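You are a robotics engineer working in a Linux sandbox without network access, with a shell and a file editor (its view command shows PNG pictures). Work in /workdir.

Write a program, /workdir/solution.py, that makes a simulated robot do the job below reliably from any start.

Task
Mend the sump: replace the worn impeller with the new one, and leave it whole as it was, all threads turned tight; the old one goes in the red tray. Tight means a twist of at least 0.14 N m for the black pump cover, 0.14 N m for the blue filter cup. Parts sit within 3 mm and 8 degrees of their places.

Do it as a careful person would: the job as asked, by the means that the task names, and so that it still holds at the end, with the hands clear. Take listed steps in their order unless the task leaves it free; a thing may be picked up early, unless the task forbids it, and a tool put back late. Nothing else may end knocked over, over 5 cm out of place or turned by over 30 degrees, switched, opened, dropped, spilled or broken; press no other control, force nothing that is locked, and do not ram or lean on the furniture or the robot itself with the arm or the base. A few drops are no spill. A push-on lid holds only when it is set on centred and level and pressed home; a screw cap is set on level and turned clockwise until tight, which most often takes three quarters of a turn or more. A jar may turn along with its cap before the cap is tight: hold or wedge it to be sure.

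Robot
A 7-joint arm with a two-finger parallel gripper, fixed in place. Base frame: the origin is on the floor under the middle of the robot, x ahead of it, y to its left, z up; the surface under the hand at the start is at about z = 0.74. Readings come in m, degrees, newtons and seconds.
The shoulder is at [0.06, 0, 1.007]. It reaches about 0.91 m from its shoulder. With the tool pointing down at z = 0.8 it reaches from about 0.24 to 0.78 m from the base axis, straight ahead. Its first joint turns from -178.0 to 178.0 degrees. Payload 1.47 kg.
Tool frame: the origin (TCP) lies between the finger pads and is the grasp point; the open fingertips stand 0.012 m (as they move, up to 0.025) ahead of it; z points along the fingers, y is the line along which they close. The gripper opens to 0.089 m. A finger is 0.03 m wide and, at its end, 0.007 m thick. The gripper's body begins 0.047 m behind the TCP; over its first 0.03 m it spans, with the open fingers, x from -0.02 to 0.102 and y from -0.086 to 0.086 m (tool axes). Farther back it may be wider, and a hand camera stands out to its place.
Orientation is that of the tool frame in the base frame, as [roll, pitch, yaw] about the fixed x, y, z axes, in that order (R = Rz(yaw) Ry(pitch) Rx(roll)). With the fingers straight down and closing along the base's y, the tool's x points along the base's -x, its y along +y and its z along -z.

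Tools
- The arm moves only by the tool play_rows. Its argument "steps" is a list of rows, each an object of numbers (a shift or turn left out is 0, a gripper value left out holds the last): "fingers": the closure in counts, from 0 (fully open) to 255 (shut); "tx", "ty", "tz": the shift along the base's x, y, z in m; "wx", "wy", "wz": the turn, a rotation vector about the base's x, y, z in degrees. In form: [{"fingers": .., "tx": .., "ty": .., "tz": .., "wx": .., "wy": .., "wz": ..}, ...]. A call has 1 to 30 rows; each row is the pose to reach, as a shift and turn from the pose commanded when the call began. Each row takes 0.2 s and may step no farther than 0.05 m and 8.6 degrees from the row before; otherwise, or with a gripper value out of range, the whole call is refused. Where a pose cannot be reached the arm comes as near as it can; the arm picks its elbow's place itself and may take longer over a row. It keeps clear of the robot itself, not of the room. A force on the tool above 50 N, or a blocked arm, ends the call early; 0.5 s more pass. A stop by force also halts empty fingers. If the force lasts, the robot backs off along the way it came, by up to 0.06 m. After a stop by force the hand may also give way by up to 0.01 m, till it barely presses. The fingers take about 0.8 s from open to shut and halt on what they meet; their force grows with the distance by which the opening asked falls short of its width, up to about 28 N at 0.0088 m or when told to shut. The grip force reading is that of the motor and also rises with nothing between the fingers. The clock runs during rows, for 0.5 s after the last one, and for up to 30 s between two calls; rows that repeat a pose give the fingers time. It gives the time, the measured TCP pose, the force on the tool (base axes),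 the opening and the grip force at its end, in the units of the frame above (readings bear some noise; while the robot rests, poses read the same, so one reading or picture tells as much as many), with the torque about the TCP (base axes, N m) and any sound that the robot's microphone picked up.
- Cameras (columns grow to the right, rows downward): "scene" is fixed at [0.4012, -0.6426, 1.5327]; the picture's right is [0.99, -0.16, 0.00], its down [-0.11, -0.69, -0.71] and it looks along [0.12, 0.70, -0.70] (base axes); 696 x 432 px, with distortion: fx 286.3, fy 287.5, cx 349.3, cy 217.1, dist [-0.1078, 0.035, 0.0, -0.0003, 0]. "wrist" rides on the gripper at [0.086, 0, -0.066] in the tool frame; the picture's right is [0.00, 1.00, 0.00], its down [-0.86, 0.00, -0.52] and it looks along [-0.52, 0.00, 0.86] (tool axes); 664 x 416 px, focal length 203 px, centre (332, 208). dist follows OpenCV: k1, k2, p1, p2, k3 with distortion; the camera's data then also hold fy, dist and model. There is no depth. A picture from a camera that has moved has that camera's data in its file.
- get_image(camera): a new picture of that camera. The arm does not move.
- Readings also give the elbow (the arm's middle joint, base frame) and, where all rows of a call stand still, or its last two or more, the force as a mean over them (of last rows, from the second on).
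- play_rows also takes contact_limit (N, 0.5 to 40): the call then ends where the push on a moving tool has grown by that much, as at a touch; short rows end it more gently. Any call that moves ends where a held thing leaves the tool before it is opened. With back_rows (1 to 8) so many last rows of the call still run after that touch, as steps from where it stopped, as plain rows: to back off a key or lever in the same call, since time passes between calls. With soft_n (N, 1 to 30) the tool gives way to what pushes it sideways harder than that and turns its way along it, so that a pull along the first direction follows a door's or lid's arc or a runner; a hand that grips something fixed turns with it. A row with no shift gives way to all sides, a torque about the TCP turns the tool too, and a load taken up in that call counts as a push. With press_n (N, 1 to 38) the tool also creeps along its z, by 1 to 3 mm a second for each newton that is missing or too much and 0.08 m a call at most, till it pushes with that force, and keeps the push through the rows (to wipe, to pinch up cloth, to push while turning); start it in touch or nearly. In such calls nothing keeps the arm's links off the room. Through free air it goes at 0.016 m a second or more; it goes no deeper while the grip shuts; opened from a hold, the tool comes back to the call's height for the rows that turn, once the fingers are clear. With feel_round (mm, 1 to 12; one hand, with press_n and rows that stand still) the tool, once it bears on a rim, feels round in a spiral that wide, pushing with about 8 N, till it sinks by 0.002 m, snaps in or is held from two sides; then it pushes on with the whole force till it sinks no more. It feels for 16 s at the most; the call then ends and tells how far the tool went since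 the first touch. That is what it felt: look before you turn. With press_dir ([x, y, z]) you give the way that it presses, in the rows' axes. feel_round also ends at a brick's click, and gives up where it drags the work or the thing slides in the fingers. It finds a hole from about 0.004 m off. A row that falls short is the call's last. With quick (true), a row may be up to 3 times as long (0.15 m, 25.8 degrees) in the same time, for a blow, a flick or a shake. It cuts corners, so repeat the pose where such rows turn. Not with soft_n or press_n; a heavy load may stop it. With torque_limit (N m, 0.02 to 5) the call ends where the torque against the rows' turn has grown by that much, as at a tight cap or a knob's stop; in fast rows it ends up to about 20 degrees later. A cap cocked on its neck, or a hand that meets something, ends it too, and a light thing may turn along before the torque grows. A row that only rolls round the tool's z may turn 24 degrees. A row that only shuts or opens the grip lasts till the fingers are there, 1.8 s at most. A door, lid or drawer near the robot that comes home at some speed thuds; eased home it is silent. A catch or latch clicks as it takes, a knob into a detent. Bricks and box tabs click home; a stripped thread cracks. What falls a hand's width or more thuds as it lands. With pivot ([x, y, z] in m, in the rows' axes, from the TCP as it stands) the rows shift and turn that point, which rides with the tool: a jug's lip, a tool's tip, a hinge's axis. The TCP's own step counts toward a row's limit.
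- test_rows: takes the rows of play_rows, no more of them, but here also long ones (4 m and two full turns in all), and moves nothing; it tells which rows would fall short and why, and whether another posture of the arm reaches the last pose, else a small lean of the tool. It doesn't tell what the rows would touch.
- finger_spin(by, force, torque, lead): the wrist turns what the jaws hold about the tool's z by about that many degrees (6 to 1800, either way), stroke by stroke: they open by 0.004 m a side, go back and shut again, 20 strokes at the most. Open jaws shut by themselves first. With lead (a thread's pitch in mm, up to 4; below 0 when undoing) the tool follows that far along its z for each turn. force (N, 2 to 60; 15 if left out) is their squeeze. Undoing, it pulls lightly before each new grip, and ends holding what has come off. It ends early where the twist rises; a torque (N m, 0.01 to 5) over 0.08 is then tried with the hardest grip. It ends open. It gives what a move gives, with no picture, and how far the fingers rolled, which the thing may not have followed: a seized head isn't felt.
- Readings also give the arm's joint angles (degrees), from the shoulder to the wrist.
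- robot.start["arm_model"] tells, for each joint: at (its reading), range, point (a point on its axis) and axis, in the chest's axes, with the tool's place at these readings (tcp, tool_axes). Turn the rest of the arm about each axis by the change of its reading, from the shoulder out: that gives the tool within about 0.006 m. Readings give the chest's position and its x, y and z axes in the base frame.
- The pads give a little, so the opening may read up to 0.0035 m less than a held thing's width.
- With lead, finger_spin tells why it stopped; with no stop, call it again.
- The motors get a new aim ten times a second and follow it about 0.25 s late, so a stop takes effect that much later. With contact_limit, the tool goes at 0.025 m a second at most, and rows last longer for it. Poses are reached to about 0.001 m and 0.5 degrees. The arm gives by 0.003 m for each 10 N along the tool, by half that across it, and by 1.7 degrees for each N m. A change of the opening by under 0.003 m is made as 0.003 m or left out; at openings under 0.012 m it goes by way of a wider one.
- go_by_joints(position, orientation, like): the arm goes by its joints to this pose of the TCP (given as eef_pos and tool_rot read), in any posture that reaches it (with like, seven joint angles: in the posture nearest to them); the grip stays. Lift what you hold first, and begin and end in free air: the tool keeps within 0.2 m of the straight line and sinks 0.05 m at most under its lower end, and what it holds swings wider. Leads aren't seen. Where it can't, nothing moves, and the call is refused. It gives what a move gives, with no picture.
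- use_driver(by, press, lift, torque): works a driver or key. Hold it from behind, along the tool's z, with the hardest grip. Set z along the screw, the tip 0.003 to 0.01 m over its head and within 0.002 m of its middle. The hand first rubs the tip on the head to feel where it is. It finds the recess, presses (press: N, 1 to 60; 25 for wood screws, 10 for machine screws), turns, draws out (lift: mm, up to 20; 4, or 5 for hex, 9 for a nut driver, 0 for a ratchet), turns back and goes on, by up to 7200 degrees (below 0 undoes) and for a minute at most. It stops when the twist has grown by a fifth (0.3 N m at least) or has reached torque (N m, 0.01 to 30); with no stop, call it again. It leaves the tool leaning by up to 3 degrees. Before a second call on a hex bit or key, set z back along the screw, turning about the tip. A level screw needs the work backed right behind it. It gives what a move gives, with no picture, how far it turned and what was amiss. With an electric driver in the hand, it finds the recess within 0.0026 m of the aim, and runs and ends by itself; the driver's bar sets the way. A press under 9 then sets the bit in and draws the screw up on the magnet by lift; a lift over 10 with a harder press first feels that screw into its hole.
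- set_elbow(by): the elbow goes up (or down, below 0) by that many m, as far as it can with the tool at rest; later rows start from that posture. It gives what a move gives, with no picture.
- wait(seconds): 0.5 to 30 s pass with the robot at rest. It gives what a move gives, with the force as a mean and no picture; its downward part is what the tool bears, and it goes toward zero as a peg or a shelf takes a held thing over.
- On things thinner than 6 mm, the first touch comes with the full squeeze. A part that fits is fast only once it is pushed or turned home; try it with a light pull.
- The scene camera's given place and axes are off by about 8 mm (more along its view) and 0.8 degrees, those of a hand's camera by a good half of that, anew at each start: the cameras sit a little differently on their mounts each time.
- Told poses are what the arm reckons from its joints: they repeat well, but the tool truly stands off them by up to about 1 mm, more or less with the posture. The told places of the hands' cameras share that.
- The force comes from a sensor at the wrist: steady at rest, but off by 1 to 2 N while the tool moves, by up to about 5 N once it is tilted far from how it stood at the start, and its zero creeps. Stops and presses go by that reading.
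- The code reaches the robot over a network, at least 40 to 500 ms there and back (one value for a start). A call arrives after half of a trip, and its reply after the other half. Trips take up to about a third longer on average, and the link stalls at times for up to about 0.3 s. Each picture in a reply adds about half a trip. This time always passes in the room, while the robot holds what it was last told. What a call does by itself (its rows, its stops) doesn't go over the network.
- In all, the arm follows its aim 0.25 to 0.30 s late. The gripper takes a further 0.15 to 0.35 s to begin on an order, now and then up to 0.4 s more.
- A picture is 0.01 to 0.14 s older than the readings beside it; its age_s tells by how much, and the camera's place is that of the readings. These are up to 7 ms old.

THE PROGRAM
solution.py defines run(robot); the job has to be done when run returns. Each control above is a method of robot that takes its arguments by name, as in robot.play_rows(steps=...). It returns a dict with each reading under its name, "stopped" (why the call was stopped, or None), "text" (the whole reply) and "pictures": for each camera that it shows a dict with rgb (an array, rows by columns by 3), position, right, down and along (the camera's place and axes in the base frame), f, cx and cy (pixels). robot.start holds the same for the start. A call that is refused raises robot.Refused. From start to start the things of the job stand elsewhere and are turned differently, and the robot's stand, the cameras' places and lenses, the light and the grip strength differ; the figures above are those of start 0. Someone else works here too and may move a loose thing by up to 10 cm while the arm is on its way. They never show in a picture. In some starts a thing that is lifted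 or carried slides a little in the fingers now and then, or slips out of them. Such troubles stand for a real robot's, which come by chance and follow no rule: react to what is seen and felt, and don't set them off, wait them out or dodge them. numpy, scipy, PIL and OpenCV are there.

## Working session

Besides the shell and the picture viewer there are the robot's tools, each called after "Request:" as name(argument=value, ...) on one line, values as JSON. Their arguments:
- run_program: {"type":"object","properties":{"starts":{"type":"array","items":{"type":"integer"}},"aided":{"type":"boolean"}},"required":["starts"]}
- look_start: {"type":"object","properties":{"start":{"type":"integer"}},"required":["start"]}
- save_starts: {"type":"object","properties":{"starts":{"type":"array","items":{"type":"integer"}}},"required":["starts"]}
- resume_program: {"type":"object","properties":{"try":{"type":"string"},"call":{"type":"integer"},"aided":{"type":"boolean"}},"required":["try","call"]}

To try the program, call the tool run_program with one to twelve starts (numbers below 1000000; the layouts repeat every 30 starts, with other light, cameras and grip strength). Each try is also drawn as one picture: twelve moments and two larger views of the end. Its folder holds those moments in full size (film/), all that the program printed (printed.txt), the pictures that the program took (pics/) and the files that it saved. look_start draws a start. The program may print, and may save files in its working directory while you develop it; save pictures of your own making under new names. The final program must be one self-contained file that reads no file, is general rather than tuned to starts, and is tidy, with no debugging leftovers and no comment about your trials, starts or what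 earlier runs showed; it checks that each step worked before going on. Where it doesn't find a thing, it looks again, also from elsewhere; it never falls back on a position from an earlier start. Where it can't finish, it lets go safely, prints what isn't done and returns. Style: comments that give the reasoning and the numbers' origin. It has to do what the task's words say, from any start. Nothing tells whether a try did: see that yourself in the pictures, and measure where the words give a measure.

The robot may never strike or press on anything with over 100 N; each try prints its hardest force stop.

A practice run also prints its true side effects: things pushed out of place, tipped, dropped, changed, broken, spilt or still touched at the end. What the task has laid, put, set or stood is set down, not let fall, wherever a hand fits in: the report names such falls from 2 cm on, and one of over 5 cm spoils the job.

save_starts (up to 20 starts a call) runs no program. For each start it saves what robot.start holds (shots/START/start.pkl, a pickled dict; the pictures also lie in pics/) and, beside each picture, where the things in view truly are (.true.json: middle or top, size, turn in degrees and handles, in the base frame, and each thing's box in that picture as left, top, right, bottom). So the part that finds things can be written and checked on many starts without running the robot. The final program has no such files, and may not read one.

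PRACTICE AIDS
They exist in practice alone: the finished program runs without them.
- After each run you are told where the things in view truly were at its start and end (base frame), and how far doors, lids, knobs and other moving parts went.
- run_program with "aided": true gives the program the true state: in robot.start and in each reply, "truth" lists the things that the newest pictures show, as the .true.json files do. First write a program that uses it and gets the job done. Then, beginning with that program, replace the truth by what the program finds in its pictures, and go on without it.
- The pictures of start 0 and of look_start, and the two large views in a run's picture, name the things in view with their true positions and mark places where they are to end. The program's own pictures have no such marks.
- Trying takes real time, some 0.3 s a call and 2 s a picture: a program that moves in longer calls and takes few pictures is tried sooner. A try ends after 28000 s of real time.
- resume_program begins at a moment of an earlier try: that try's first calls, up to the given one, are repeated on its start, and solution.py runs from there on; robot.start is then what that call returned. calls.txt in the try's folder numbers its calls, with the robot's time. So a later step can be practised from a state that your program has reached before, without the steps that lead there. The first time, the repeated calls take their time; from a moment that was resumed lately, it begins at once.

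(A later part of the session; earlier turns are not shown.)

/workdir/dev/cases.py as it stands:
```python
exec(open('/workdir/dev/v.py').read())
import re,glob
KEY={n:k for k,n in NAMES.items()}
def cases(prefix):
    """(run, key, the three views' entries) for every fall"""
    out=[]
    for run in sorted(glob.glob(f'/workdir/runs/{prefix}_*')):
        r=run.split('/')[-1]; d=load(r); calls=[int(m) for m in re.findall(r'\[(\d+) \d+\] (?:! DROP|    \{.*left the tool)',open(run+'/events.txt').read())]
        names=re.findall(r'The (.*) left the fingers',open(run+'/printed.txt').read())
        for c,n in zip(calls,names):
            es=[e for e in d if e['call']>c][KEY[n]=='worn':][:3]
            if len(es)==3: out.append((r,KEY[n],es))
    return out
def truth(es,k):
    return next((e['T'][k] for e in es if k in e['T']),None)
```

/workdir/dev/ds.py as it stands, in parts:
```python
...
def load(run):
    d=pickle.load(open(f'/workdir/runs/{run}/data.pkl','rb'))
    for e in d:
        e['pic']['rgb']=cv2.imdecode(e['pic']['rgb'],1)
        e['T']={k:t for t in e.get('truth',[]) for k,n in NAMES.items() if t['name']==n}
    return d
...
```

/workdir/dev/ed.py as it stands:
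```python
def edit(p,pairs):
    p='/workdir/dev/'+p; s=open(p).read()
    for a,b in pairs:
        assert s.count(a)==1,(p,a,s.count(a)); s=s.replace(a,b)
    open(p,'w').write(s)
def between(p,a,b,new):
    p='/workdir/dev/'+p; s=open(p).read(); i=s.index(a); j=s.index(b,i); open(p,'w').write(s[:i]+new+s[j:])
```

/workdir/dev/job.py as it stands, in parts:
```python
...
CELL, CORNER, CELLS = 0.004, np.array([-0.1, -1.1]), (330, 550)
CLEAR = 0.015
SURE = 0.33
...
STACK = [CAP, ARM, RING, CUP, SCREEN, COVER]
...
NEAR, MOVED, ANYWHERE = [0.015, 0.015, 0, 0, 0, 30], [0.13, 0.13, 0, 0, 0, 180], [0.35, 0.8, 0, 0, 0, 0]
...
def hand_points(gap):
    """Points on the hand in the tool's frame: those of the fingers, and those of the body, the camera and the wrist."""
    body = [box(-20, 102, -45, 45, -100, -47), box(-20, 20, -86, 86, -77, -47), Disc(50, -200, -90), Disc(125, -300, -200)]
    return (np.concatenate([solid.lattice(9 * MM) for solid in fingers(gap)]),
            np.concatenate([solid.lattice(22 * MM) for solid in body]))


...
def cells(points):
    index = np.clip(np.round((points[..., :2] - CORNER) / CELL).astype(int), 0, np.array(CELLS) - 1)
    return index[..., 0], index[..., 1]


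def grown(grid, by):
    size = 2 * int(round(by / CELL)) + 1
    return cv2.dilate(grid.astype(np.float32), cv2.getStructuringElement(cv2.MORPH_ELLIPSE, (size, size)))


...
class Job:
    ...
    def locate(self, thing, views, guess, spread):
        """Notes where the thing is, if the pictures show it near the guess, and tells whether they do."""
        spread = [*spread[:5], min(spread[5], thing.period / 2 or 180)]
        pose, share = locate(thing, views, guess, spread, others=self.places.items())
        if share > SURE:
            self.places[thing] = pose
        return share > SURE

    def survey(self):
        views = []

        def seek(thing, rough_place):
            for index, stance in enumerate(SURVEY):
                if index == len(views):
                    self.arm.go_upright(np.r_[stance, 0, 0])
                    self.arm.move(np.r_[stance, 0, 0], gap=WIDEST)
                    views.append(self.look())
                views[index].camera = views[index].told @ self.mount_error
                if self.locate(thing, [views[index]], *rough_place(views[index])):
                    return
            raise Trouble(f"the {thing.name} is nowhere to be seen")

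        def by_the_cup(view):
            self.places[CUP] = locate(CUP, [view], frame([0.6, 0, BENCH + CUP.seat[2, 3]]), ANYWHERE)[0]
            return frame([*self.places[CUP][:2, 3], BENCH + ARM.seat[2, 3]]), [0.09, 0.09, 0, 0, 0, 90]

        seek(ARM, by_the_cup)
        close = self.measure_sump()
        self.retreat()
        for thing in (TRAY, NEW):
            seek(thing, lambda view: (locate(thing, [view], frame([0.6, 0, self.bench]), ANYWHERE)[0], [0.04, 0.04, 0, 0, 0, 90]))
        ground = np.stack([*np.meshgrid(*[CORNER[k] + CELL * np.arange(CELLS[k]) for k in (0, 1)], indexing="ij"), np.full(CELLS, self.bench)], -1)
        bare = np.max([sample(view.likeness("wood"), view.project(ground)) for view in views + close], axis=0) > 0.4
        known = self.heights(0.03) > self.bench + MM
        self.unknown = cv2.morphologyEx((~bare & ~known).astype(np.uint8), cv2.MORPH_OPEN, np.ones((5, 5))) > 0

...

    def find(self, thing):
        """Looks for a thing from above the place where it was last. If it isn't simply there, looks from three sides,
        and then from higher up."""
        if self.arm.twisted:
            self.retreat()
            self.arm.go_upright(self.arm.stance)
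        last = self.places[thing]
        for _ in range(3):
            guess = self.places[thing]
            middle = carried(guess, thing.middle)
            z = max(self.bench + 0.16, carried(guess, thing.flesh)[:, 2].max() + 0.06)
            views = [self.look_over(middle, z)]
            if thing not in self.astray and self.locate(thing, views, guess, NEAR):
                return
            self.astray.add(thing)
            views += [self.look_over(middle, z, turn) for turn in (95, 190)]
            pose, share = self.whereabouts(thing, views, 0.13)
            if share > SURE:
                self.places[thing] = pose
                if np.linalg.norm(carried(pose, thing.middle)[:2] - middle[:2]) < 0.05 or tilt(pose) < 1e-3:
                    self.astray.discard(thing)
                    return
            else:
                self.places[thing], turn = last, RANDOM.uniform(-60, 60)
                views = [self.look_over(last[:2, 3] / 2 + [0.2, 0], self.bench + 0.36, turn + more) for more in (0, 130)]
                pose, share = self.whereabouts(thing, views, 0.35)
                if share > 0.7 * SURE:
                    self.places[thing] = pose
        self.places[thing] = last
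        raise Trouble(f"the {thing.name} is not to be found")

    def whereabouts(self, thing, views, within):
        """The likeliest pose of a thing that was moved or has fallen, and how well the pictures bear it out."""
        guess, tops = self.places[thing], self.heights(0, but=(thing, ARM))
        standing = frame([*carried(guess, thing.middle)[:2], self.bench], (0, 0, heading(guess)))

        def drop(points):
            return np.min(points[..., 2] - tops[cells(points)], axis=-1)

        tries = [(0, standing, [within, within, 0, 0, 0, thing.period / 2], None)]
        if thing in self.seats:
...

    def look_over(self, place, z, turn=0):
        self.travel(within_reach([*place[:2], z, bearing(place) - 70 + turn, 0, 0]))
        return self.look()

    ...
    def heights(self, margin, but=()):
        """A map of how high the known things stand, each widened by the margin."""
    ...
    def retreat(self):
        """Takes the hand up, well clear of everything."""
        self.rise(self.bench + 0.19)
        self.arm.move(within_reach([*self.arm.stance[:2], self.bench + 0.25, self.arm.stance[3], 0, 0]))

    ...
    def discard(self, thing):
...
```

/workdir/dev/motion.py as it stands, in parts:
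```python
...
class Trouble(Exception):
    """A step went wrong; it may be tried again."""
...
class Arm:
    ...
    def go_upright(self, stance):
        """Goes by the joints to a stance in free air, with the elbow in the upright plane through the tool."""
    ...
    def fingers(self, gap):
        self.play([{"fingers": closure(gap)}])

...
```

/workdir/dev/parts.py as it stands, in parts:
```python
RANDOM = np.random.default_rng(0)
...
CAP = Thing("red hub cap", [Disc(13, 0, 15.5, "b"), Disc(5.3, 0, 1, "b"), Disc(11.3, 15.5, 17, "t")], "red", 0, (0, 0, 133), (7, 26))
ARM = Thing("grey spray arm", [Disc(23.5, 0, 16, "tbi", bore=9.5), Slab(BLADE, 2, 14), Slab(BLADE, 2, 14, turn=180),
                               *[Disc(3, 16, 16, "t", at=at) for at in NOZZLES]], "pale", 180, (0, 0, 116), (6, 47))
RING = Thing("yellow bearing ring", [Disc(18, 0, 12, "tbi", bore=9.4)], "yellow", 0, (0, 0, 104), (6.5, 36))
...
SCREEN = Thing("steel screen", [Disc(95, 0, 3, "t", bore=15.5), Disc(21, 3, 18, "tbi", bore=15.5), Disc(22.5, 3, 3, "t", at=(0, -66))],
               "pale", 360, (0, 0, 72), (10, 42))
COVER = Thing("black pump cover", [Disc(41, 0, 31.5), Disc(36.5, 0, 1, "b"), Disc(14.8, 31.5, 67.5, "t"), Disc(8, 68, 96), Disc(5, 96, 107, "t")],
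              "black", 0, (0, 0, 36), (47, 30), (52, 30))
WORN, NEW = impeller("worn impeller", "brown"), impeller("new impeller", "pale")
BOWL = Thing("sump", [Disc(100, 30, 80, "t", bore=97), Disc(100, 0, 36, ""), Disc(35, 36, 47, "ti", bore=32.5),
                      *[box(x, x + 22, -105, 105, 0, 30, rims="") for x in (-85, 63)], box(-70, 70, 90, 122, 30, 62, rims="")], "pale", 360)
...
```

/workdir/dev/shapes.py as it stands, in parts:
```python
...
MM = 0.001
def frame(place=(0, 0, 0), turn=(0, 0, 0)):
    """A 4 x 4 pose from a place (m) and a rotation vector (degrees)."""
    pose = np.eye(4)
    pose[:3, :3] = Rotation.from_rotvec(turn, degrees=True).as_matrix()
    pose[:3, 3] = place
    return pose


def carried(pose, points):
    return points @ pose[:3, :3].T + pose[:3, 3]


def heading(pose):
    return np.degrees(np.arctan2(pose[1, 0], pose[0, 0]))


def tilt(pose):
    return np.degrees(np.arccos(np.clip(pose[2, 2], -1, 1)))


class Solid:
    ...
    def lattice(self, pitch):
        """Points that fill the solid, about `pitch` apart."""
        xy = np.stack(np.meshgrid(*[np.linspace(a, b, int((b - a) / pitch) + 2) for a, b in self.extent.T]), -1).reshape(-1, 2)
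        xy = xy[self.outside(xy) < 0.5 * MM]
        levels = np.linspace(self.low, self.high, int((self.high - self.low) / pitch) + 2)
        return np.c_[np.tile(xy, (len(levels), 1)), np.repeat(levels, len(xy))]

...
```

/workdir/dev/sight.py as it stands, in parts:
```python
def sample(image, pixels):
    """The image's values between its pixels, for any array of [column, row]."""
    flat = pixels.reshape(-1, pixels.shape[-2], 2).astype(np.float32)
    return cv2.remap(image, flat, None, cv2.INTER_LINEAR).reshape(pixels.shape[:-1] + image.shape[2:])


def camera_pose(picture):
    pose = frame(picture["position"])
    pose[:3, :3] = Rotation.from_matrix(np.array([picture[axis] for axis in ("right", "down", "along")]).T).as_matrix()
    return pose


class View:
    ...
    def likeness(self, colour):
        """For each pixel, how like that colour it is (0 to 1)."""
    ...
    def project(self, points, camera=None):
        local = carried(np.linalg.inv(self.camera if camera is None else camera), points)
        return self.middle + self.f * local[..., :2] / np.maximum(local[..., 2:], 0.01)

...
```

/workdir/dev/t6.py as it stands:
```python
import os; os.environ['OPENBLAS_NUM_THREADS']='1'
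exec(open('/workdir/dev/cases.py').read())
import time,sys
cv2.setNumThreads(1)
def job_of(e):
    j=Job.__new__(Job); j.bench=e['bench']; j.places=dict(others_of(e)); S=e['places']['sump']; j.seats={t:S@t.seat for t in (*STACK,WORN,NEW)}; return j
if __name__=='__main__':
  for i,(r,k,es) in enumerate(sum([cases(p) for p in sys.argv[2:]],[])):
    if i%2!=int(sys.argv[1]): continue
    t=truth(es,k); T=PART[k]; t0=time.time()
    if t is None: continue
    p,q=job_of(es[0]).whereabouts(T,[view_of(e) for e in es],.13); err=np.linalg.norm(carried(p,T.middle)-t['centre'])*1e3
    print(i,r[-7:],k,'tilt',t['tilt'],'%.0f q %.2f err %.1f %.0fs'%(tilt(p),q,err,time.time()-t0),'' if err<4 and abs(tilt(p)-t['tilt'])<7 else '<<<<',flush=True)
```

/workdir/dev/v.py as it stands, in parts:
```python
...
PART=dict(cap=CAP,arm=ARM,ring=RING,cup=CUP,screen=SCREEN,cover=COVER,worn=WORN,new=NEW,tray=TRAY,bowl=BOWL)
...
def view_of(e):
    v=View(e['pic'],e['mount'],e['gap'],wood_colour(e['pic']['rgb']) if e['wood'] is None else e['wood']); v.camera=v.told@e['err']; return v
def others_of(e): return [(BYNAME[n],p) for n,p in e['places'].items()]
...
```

View /tmp/m.png

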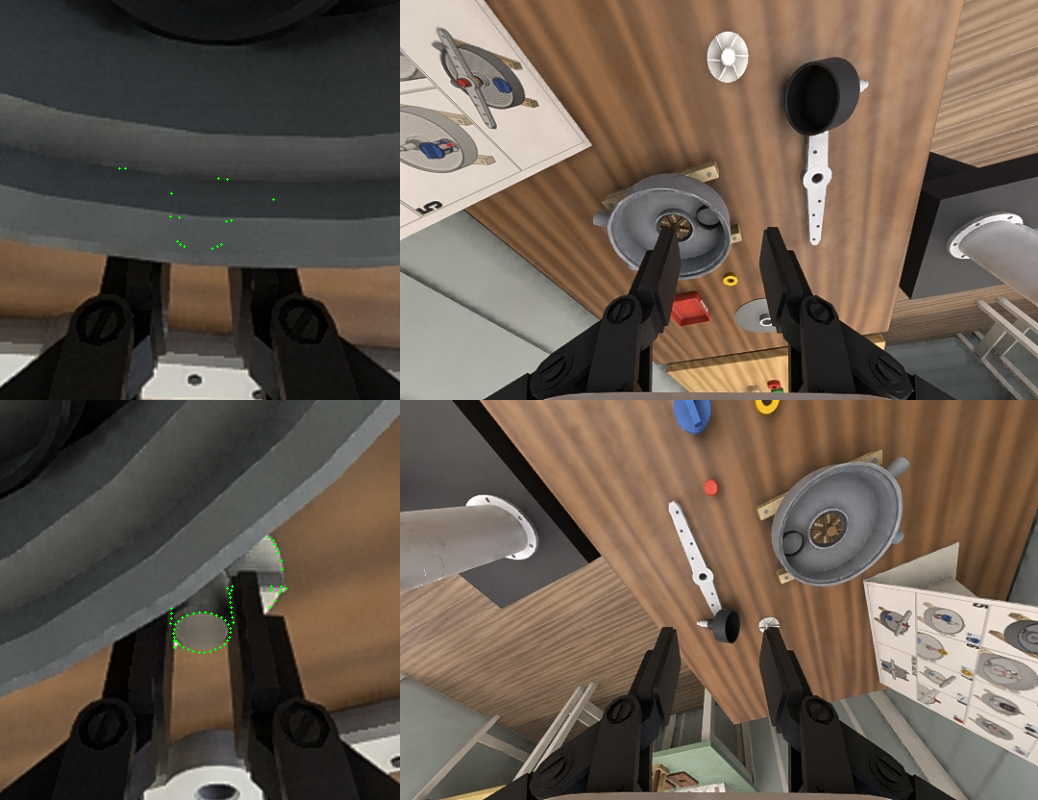

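```bash
cd /workdir; cat > /tmp/e.py <<'EOF'
exec(open('/workdir/dev/ed.py').read())
edit('job.py',[
("""    return (np.concatenate([solid.lattice(9 * MM) for solid in fingers(gap)]),
            np.concatenate([solid.lattice(22 * MM) for solid in body]))
""","""    sight = np.linspace([0.045, 0, -0.025], [0.086, 0, -0.066], 6)
    return (np.concatenate([solid.lattice(9 * MM) for solid in fingers(gap)]),
            np.concatenate([sight, *[solid.lattice(22 * MM) for solid in body]]))
"""),
("""def grown(grid, by):""","""def ground(z):
    \"\"\"The middle of each cell, at height z.\"\"\"
    return np.dstack([*np.meshgrid(*[CORNER[k] + CELL * np.arange(CELLS[k]) for k in (0, 1)], indexing="ij"), np.full(CELLS, z)])


def grown(grid, by):"""),
("""        ground = np.stack([*np.meshgrid(*[CORNER[k] + CELL * np.arange(CELLS[k]) for k in (0, 1)], indexing="ij"), np.full(CELLS, self.bench)], -1)
        bare = np.max([sample(view.likeness("wood"), view.project(ground)) for view in views + close], axis=0) > 0.4
""","""        bare = np.max([sample(view.likeness("wood"), view.project(ground(self.bench))) for view in views + close], axis=0) > 0.4
"""),
])
between('job.py','    def find(self, thing):','    def look_over(','''    def find(self, thing):
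        """Looks for a thing from above the place where it was last. If it isn't simply there, looks from three sides,
        and then from higher up."""
        if self.arm.twisted:
            self.retreat()
            self.arm.go_upright(self.arm.stance)
        last, turn = self.places[thing], 0
        for _ in range(3):
            guess = self.places[thing]
            middle = carried(guess, thing.middle)
            z = max(self.bench + 0.16, carried(guess, thing.flesh)[:, 2].max() + 0.06)
            views = [self.look_over(middle, z, turn)]
            if thing not in self.astray and self.locate(thing, views, guess, NEAR):
                return
            self.astray.add(thing)
            views += [self.look_over(middle, z, turn + more) for more in (95, 190)]
            pose, share = self.whereabouts(thing, views)
            if share > SURE:
                self.places[thing] = pose
                if np.linalg.norm(carried(pose, thing.middle)[:2] - middle[:2]) < 0.05 or tilt(pose) < 1e-3:
                    self.astray.discard(thing)
                    return
            else:
                self.places[thing], turn = last, RANDOM.uniform(-60, 0)
                views = [self.look_over(last[:2, 3] / 2 + [0.2, 0], self.bench + 0.36, turn + more) for more in (0, 95, 190)]
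                self.places[thing] = next(iter(self.patches(thing, views, last[:3, 3], 0.6)), last)
        self.places[thing] = last
        raise Trouble(f"the {thing.name} is not to be found")

    def patches(self, thing, views, near, within):
        """The place, if there is one, where the thing's colour shows best on a part of the bench that should be bare."""
        points = ground(self.bench + 0.012)
        like = np.mean([sample(view.likeness(thing.colour), view.project(points)) for view in views], axis=0)
        like *= (self.heights(0.008, but=[thing]) < self.bench + MM) & (grown(self.unknown, CLEAR) == 0)
        like = cv2.GaussianBlur(like, (0, 0), thing.radius / 2 / CELL) * (1 - 0.5 * (np.linalg.norm(points[..., :2] - near[:2], axis=-1) / within) ** 2)
        best = np.unravel_index(np.argmax(like), CELLS)
        self.peak = like[best]
        return [frame([*points[best][:2], self.bench], (0, 0, heading(self.places[thing])))] if like[best] > 0.1 else []

    def whereabouts(self, thing, views):
        """The likeliest pose of a thing that was moved or has fallen, and how well the pictures bear it out."""
        guess, tops = self.places[thing], self.heights(0, but=(thing, ARM))
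        standing = frame([*carried(guess, thing.middle)[:2], self.bench], (0, 0, heading(guess)))

        def drop(points):
            return np.min(points[..., 2] - tops[cells(points)], axis=-1)

        tries = [(0, standing, [0.13, 0.13, 0, 0, 0, thing.period / 2], None)]
        if thing in self.seats:
            seated = self.seats[thing] @ frame(turn=(0, 0, heading(guess) - heading(self.seats[thing])))
            tries += [(0, seated, [0.003, 0.003, 0.005, 0, 0, 30], None),
                      (0.05, standing, [0.13, 0.13, 0.2, 45, 45, 30], drop),
                      (0.05, frame([0, 0, -0.015]) @ seated, [0.05, 0.05, 0.04, 25, 25, 30], None)]
            if thing is ARM:
                tries.append((0.07, standing, [0.13, 0.13, 0.2, 180, 25, 45], drop))
            elif thing is not SCREEN:
                tries += [(0.07, patch, [thing.radius] * 2 + [0.2, 180, 180, 180], drop) for patch in self.patches(thing, views, standing[:3, 3], 0.25)]
                tries.append((0.07, standing, [0.13, 0.13, 0.2, 180, 180, 180], drop))
        if tilt(guess) > 3:
            tries.insert(0, (0.05, guess, [0.015, 0.015, 0.01, 8, 8, 15], None))
        best = (-1, guess, 0)
        for doubt, pose, spread, falls in tries:
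            if best[0] < 0.55 or (thing is CAP and doubt > 0.06):
                pose, share = locate(thing, views, pose, spread, others=self.places.items(), drop=falls)
                best = max(best, (share - doubt, pose, share), key=lambda result: result[0])
        score, pose, share = best
        if tilt(pose) > 1e-3:
            better, more = locate(thing, views, pose, [0.012] * 3 + [10, 10, thing.period / 2], pose @ frame(thing.middle), self.places.items())
            if more > share:
                pose, score = better, score + more - share
        if thing is RING and tilt(pose) > 90:
            pose = pose @ frame(2 * RING.middle, (180, 0, 0))
        return pose, score

''')
EOF
python3 /tmp/e.py; cat > dev/t7.py <<'EOF'
exec(open('/workdir/dev/t6.py').read().split("if __name__")[0].replace("return j","j.unknown=np.zeros(CELLS,bool); return j"))
def job_for(r,e):
    j=job_of(e); j.unknown=cv2.imread(f'/workdir/runs/{r}/map.png')[...,0]>0; return j
if __name__=='__main__':
    d=load('028_start25'); es=[e for e in d if 136<e['call']<288]; T=COVER; tr=np.array([.358,-.386,.768])
    groups=[]; 
    for e in es:
        p=e['pic']['position']; z=e['places'][T.name][:3,3]
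        if groups and np.allclose(groups[-1][0]['places'][T.name],e['places'][T.name]) and abs(groups[-1][-1]['pic']['position'][2]-p[2])<.06 and len(groups[-1])<3: groups[-1].append(e)
        else: groups.append([e])
    for g in groups:
        j=job_for('028_start25',g[0]); wide=g[0]['pic']['position'][2]>1.1; vs=[view_of(e) for e in g]
        p=j.patches(T,vs,j.places[T][:3,3],.6 if wide else .25)
        print(g[0]['call'],len(g),'wide' if wide else 'near',j.places[T][:2,3],'peak %.2f'%j.peak,[(q[:2,3]-tr[:2]).round(3) for q in p])
    for r,k,es in sum([cases(p) for p in ('025','026','027','028')],[]):
        t=truth(es,k); T=PART[k]
        if t is None: continue
        j=job_for(r,es[0]); p=j.patches(T,[view_of(e) for e in es],j.places[T][:3,3],.25)
        print(r,k,'tilt',t['tilt'],'z',t['centre'][2],'inbowl' if np.linalg.norm(t['centre'][:2]-j.places[BOWL][:2,3])<.1 else '','peak %.2f'%j.peak,[(q[:2,3]-t['centre'][:2]).round(3) for q in p])
EOF
python3 dev/t7.py
```

```text
140 3 near [ 0.527 -0.371] peak 0.29 [array([-0.014, -0.002])]
146 2 wide [ 0.527 -0.371] peak 0.30 [array([-0.006, -0.018])]
151 3 near [ 0.16  -0.058] peak 0.03 []
157 2 wide [ 0.527 -0.371] peak 0.18 [array([-0.01 , -0.018])]
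161 3 near [ 0.527 -0.371] peak 0.31 [array([-0.014, -0.002])]
167 2 wide [ 0.527 -0.371] peak 0.31 [array([-0.006, -0.018])]
174 3 near [ 0.527 -0.371] peak 0.28 [array([-0.014, -0.002])]
180 2 wide [ 0.527 -0.371] peak 0.32 [array([-0.006, -0.014])]
184 3 near [ 0.157 -0.056] peak 0.02 []
191 2 wide [ 0.527 -0.371] peak 0.20 [array([-0.01 , -0.018])]
195 3 near [ 0.527 -0.371] peak 0.28 [array([-0.014, -0.002])]
202 2 wide [ 0.527 -0.371] peak 0.24 [array([-0.006, -0.006])]
207 3 near [ 0.527 -0.371] peak 0.29 [array([-0.014, -0.002])]
213 2 wide [ 0.527 -0.371] peak 0.26 [array([-0.006, -0.01 ])]
218 3 near [ 0.527 -0.371] peak 0.29 [array([-0.014, -0.002])]
225 2 wide [ 0.527 -0.371] peak 0.17 [array([-0.01 , -0.018])]
229 3 near [ 0.527 -0.371] peak 0.29 [array([-0.014, -0.002])]
235 2 wide [ 0.527 -0.371] peak 0.24 [array([-0.006, -0.014])]
240 3 near [ 0.527 -0.371] peak 0.30 [array([-0.014, -0.002])]
247 2 wide [ 0.527 -0.371] peak 0.17 [array([-0.006, -0.014])]
251 3 near [ 0.527 -0.371] peak 0.29 [array([-0.014, -0.002])]
258 2 wide [ 0.527 -0.371] peak 0.18 [array([-0.006, -0.01 ])]
262 3 near [ 0.527 -0.371] peak 0.29 [array([-0.014, -0.002])]
268 2 wide [ 0.527 -0.371] peak 0.35 [array([-0.006, -0.022])]
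273 3 near [ 0.527 -0.371] peak 0.31 [array([-0.014, -0.002])]
279 2 wide [ 0.527 -0.371] peak 0.32 [array([-0.006, -0.022])]
284 2 near [ 0.402 -0.396] peak 0.35 [array([-0.006,  0.002])]
025_start1 cup tilt 0 z 0.769  peak 0.78 [array([0.004, 0.013])]
025_start7 screen tilt 0 z 0.749  peak 0.59 [array([ 0.008, -0.02 ])]
025_start9 cap tilt 0 z 0.748  peak 0.91 [array([ 0.001, -0.   ])]
026_start10 worn tilt 0 z 0.79 inbowl peak 0.31 [array([0.174, 0.034])]
026_start10 new tilt 180 z 0.788 inbowl peak 0.21 [array([ 0.003, -0.119])]
026_start11 screen tilt 0 z 0.749  peak 0.75 [array([0.007, 0.001])]
026_start11 worn tilt 14 z 0.795 inbowl peak 0.32 [array([0.091, 0.065])]
026_start11 new tilt 0 z 0.8 inbowl peak 0.27 [array([-0.004, -0.131])]
026_start11 cover tilt 36 z 0.807  peak 0.18 [array([ 0.005, -0.019])]
026_start11 screen tilt 0 z 0.821 inbowl peak 0.15 [array([-0.022,  0.118])]
026_start11 cup tilt 80 z 0.765  peak 0.56 [array([-0.002,  0.015])]
026_start11 cup tilt 80 z 0.765  peak 0.49 [array([0.006, 0.014])]
026_start11 ring tilt 0 z 0.85 inbowl peak 0.07 []
026_start11 arm tilt 0 z 0.748  peak 0.17 [array([-0.004, -0.   ])]
026_start11 cap tilt 2 z 0.88 inbowl peak 0.26 [array([-0.013,  0.096])]
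026_start12 cup tilt 80 z 0.765  peak 0.51 [array([-0.021,  0.006])]
026_start3 cap tilt 0 z 0.883 inbowl peak 0.04 []
026_start3 arm tilt 90 z 0.839 inbowl peak 0.11 [array([ 0.007, -0.119])]
026_start4 cup tilt 0 z 0.769  peak 0.74 [array([-0.008,  0.001])]
026_start4 screen tilt 27 z 0.792  peak 0.61 [array([ 0.001, -0.011])]
026_start4 cover tilt 119 z 0.807 inbowl peak 0.22 [array([ 0.014, -0.087])]
026_start6 cap tilt 0 z 0.883 inbowl peak 0.07 []
026_start6 arm tilt 0 z 0.748  peak 0.16 [array([0.034, 0.056])]
026_start6 cover tilt 109 z 0.808 inbowl peak 0.16 [array([-0.054, -0.134])]
026_start8 ring tilt 0 z 0.821 inbowl peak 0.18 [array([0.   , 0.055])]
026_start8 cup tilt 0 z 0.769  peak 0.81 [array([ 0.   , -0.001])]
026_start8 screen tilt 0 z 0.749  peak 0.73 [array([0.01 , 0.001])]
026_start8 cover tilt 0 z 0.794  peak 0.69 [array([ 0.003, -0.005])]
026_start8 worn tilt 7 z 0.803 inbowl peak 0.50 [array([ 0.158, -0.029])]
026_start9 worn tilt 0 z 0.752  peak 0.61 [array([0.012, 0.008])]
026_start9 cover tilt 116 z 0.767  peak 0.19 [array([ 0.08 , -0.445])]
027_start10 cover tilt 116 z 0.767  peak 0.39 [array([-0.054, -0.024])]
027_start12 cup tilt 0 z 0.769  peak 0.81 [array([ 0.   , -0.004])]
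027_start12 screen tilt 7 z 0.761  peak 0.64 [array([-0.003,  0.013])]
027_start12 cover tilt 0 z 0.794  peak 0.67 [array([ 0.004, -0.004])]
027_start12 worn tilt 0 z 0.752  peak 0.57 [array([0.008, 0.006])]
027_start12 new tilt 0 z 0.752  peak 0.76 [array([ 0., -0.])]
027_start12 cover tilt 0 z 0.842 inbowl peak 0.16 [array([-0.007,  0.114])]
027_start12 screen tilt 0 z 0.821 inbowl peak 0.14 [array([-0.026, -0.112])]
027_start12 cup tilt 0 z 0.769  peak 0.75 [array([-0.004,  0.002])]
027_start12 ring tilt 0 z 0.85 inbowl peak 0.07 []
027_start12 arm tilt 0 z 0.748  peak 0.16 [array([-0.001,  0.006])]
027_start12 cap tilt 19 z 0.888 inbowl peak 0.04 []
027_start13 cover tilt 115 z 0.807 inbowl peak 0.12 [array([ 0.015, -0.09 ])]
027_start3 cap tilt 0 z 0.883 inbowl peak 0.04 []
027_start3 arm tilt 90 z 0.839 inbowl peak 0.11 [array([ 0.011, -0.116])]
027_start4 cup tilt 0 z 0.769  peak 0.79 [array([ 0.   , -0.006])]
027_start4 screen tilt 5 z 0.757  peak 0.63 [array([ 0.011, -0.021])]
027_start4 cover tilt 120 z 0.807 inbowl peak 0.20 [array([0.009, 0.094])]
027_start6 worn tilt 0 z 0.79 inbowl peak 0.30 [array([ 0.158, -0.008])]
027_start6 cover tilt 51 z 0.851 inbowl peak 0.14 [array([-0.113, -0.026])]
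027_start6 screen tilt 5 z 0.758  peak 0.40 [array([0.038, 0.018])]
027_start6 ring tilt 0 z 0.746  peak 0.59 [array([ 0.003, -0.003])]
027_start6 arm tilt 0 z 0.748  peak 0.16 [array([0.032, 0.037])]
027_start6 cap tilt 180 z 0.008  peak 0.04 []
028_start22 ring tilt 0 z 0.746  peak 0.61 [array([ 0.002, -0.   ])]
028_start25 cover tilt 117 z 0.768  peak 0.29 [array([-0.014, -0.002])]
028_start28 cup tilt 0 z 0.769  peak 0.78 [array([-0.005,  0.001])]
028_start29 arm tilt 0 z 0.864 inbowl peak 0.14 [array([-0.022,  0.128])]
028_start29 cup tilt 0 z 0.769  peak 0.81 [array([-0.001, -0.   ])]
028_start29 screen tilt 0 z 0.821 inbowl peak 0.14 [array([-0.026,  0.116])]
028_start29 ring tilt 0 z 0.746  peak 0.62 [array([ 0.006, -0.001])]
```

```bash
cd /workdir; cat > dev/t6.py <<'EOF'
import os; os.environ['OPENBLAS_NUM_THREADS']='1'
exec(open('/workdir/dev/cases.py').read())
import time,sys
cv2.setNumThreads(1)
def job_of(e):
    j=Job.__new__(Job); j.bench=e['bench']; j.places=dict(others_of(e)); S=e['places']['sump']; j.seats={t:S@t.seat for t in (*STACK,WORN,NEW)}; return j
if __name__=='__main__':
  n=0
  for i,(r,k,es) in enumerate(sum([cases(p) for p in sys.argv[2:]],[])):
    t=truth(es,k); T=PART[k]; t0=time.time()
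    if t is None or t['tilt']<3 or t['centre'][2]<.7: continue
    n+=1
    if n%2!=int(sys.argv[1]): continue
    j=job_of(es[0]); j.unknown=cv2.imread(f'/workdir/runs/{r}/map.png')[...,0]>0
    p,q=j.whereabouts(T,[view_of(e) for e in es]); err=np.linalg.norm(carried(p,T.middle)-t['centre'])*1e3
    print(i,r,k,'tilt',t['tilt'],'%.0f q %.2f err %.1f %.0fs'%(tilt(p),q,err,time.time()-t0),'' if err<4 and abs(tilt(p)-t['tilt'])<7 else '<<<<',flush=True)
EOF
python3 dev/t6.py 0 026 027 028 > /tmp/a.txt & python3 dev/t6.py 1 026 027 028 > /tmp/b.txt; wait; sort -n /tmp/a.txt /tmp/b.txt
```

```text
1 026_start10 new tilt 180 180 q 0.74 err 0.6 34s 
3 026_start11 worn tilt 14 13 q 0.50 err 0.4 34s 
5 026_start11 cover tilt 36 36 q 0.61 err 1.2 10s 
7 026_start11 cup tilt 80 74 q 0.44 err 2.7 38s 
8 026_start11 cup tilt 80 80 q 0.42 err 0.6 38s 
12 026_start12 cup tilt 80 76 q 0.41 err 0.7 39s 
14 026_start3 arm tilt 90 82 q 0.36 err 8.3 33s <<<<
16 026_start4 screen tilt 27 27 q 0.75 err 1.1 19s 
17 026_start4 cover tilt 119 119 q 0.48 err 2.3 33s 
20 026_start6 cover tilt 109 74 q 0.20 err 73.8 34s <<<<
25 026_start8 worn tilt 7 8 q 0.46 err 0.8 32s 
27 026_start9 cover tilt 116 104 q 0.19 err 352.8 28s <<<<
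28 027_start10 cover tilt 116 116 q 0.62 err 1.5 28s 
30 027_start12 screen tilt 7 7 q 0.81 err 0.5 19s 
39 027_start12 cap tilt 19 20 q 0.61 err 0.9 17s 
40 027_start13 cover tilt 115 69 q 0.19 err 72.9 29s <<<<
42 027_start3 arm tilt 90 93 q 0.41 err 10.0 27s <<<<
44 027_start4 screen tilt 5 5 q 0.70 err 0.7 15s 
45 027_start4 cover tilt 120 121 q 0.49 err 1.4 33s 
47 027_start6 cover tilt 51 52 q 0.49 err 1.7 32s 
48 027_start6 screen tilt 5 0 q 0.39 err 266.3 20s <<<<
53 028_start25 cover tilt 117 117 q 0.62 err 2.2 21s 
```

```bash
cd /workdir; n=$(grep -n "DROP steel screen" runs/027_start6/events.txt | head -1 | cut -d: -f1); sed -n "$((n)),$((n+18))p" runs/027_start6/events.txt | cut -c1-180
```

```text
[330 692] ! DROP steel screen fall 0.015 [-0.018 -0.006  0.158]
[330 692] ! put_on forced
[331 693] > put_on steel screen
[338 704]   loc screen 3 sp 0.13 q 0.35 [0.6336, -0.1624, 0.7484] yaw -90.4 tilt 0.0 d [1.5, 3.0, 0.0] err [255.6, 71.6, -9.6] y -101.0 t 5 4.8s
[338 704]   loc screen 3 sp 0.003 q 0.36 [0.6509, -0.1598, 0.8236] yaw -88.9 tilt 0.0 d [0.3, -0.1, 3.2] err [272.9, 74.2, 65.6] y -101.0 t 5 0.5s
[338 704]   loc screen 3 sp 0.13 q 0.35 [0.6517, -0.1655, 0.8323] yaw -106.2 tilt 4.4 d [19.6, -0.0, 83.9] err [273.7, 68.5, 74.3] y -101.0 t 5 5.6s
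[338 704]   loc screen 3 sp 0.05 q 0.35 [0.6515, -0.1655, 0.8325] yaw -106.3 tilt 4.5 d [0.9, -5.9, 27.1] err [273.5, 68.5, 74.5] y -101.0 t 5 2.7s
[338 704] > plan_grip steel screen
[338 704] < plan_grip [  0.6509  -0.1598   0.8446 -88.9171   0.       0.       0.042 ] 
[341 723]   loc screen 1 sp 0.006 q 0.29 [0.65, -0.1605, 0.8236] yaw -89.6 tilt 0.0 d [-0.9, -0.8, 0.0] err [272.0, 73.5, 65.6] y -101.0 t 5 0.3s
[341 723] ! put_on the steel screen has moved
[341 723] > put_on steel screen
[347 732]   loc screen 3 sp 0.13 q 0.00 [0.6509, -0.1598, 0.7484] yaw -88.9 tilt 0.0 d [0.0, 0.0, 0.0] err [272.9, 74.2, -9.6] y -101.0 t 5 3.1s
[347 732]   loc screen 3 sp 0.003 q 0.33 [0.6511, -0.1598, 0.823] yaw -87.9 tilt 0.0 d [0.5, -0.2, 2.6] err [273.1, 74.2, 65.0] y -101.0 t 5 0.7s
[347 732]   loc screen 3 sp 0.13 q 0.14 [0.5714, -0.2053, 0.8128] yaw -95.9 tilt 57.8 d [-79.4, -45.5, 64.4] err [193.4, 28.7, 54.8] y -101.0 t 5 7.0s
[347 732]   loc screen 3 sp 0.05 q 0.31 [0.6511, -0.1608, 0.8267] yaw -109.6 tilt 3.0 d [0.5, -1.2, 21.3] err [273.1, 73.2, 68.7] y -101.0 t 5 2.8s
[352 758]   loc screen 2 sp 0.35 q 0.52 [0.3764, -0.2359, 0.7484] yaw -101.9 tilt 0.0 d [-274.5, -76.1, 0.0] err [-1.6, -1.9, -9.6] y -101.0 t 5 2.4s
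[352 758]   loc screen 2 sp 0.003 q 0.34 [0.6485, -0.1591, 0.8268] yaw -88.1 tilt 0.0 d [-2.1, 0.6, 6.4] err [270.5, 74.9, 68.8] y -101.0 t 5 0.5s
[352 758]   loc screen 2 sp 0.35 q 0.78 [0.3792, -0.2343, 0.7575] yaw -100.8 tilt 5.0 d [-271.6, -74.6, 9.1] err [1.2, -0.3, -0.5] y -101.0 t 5 4.9s
```

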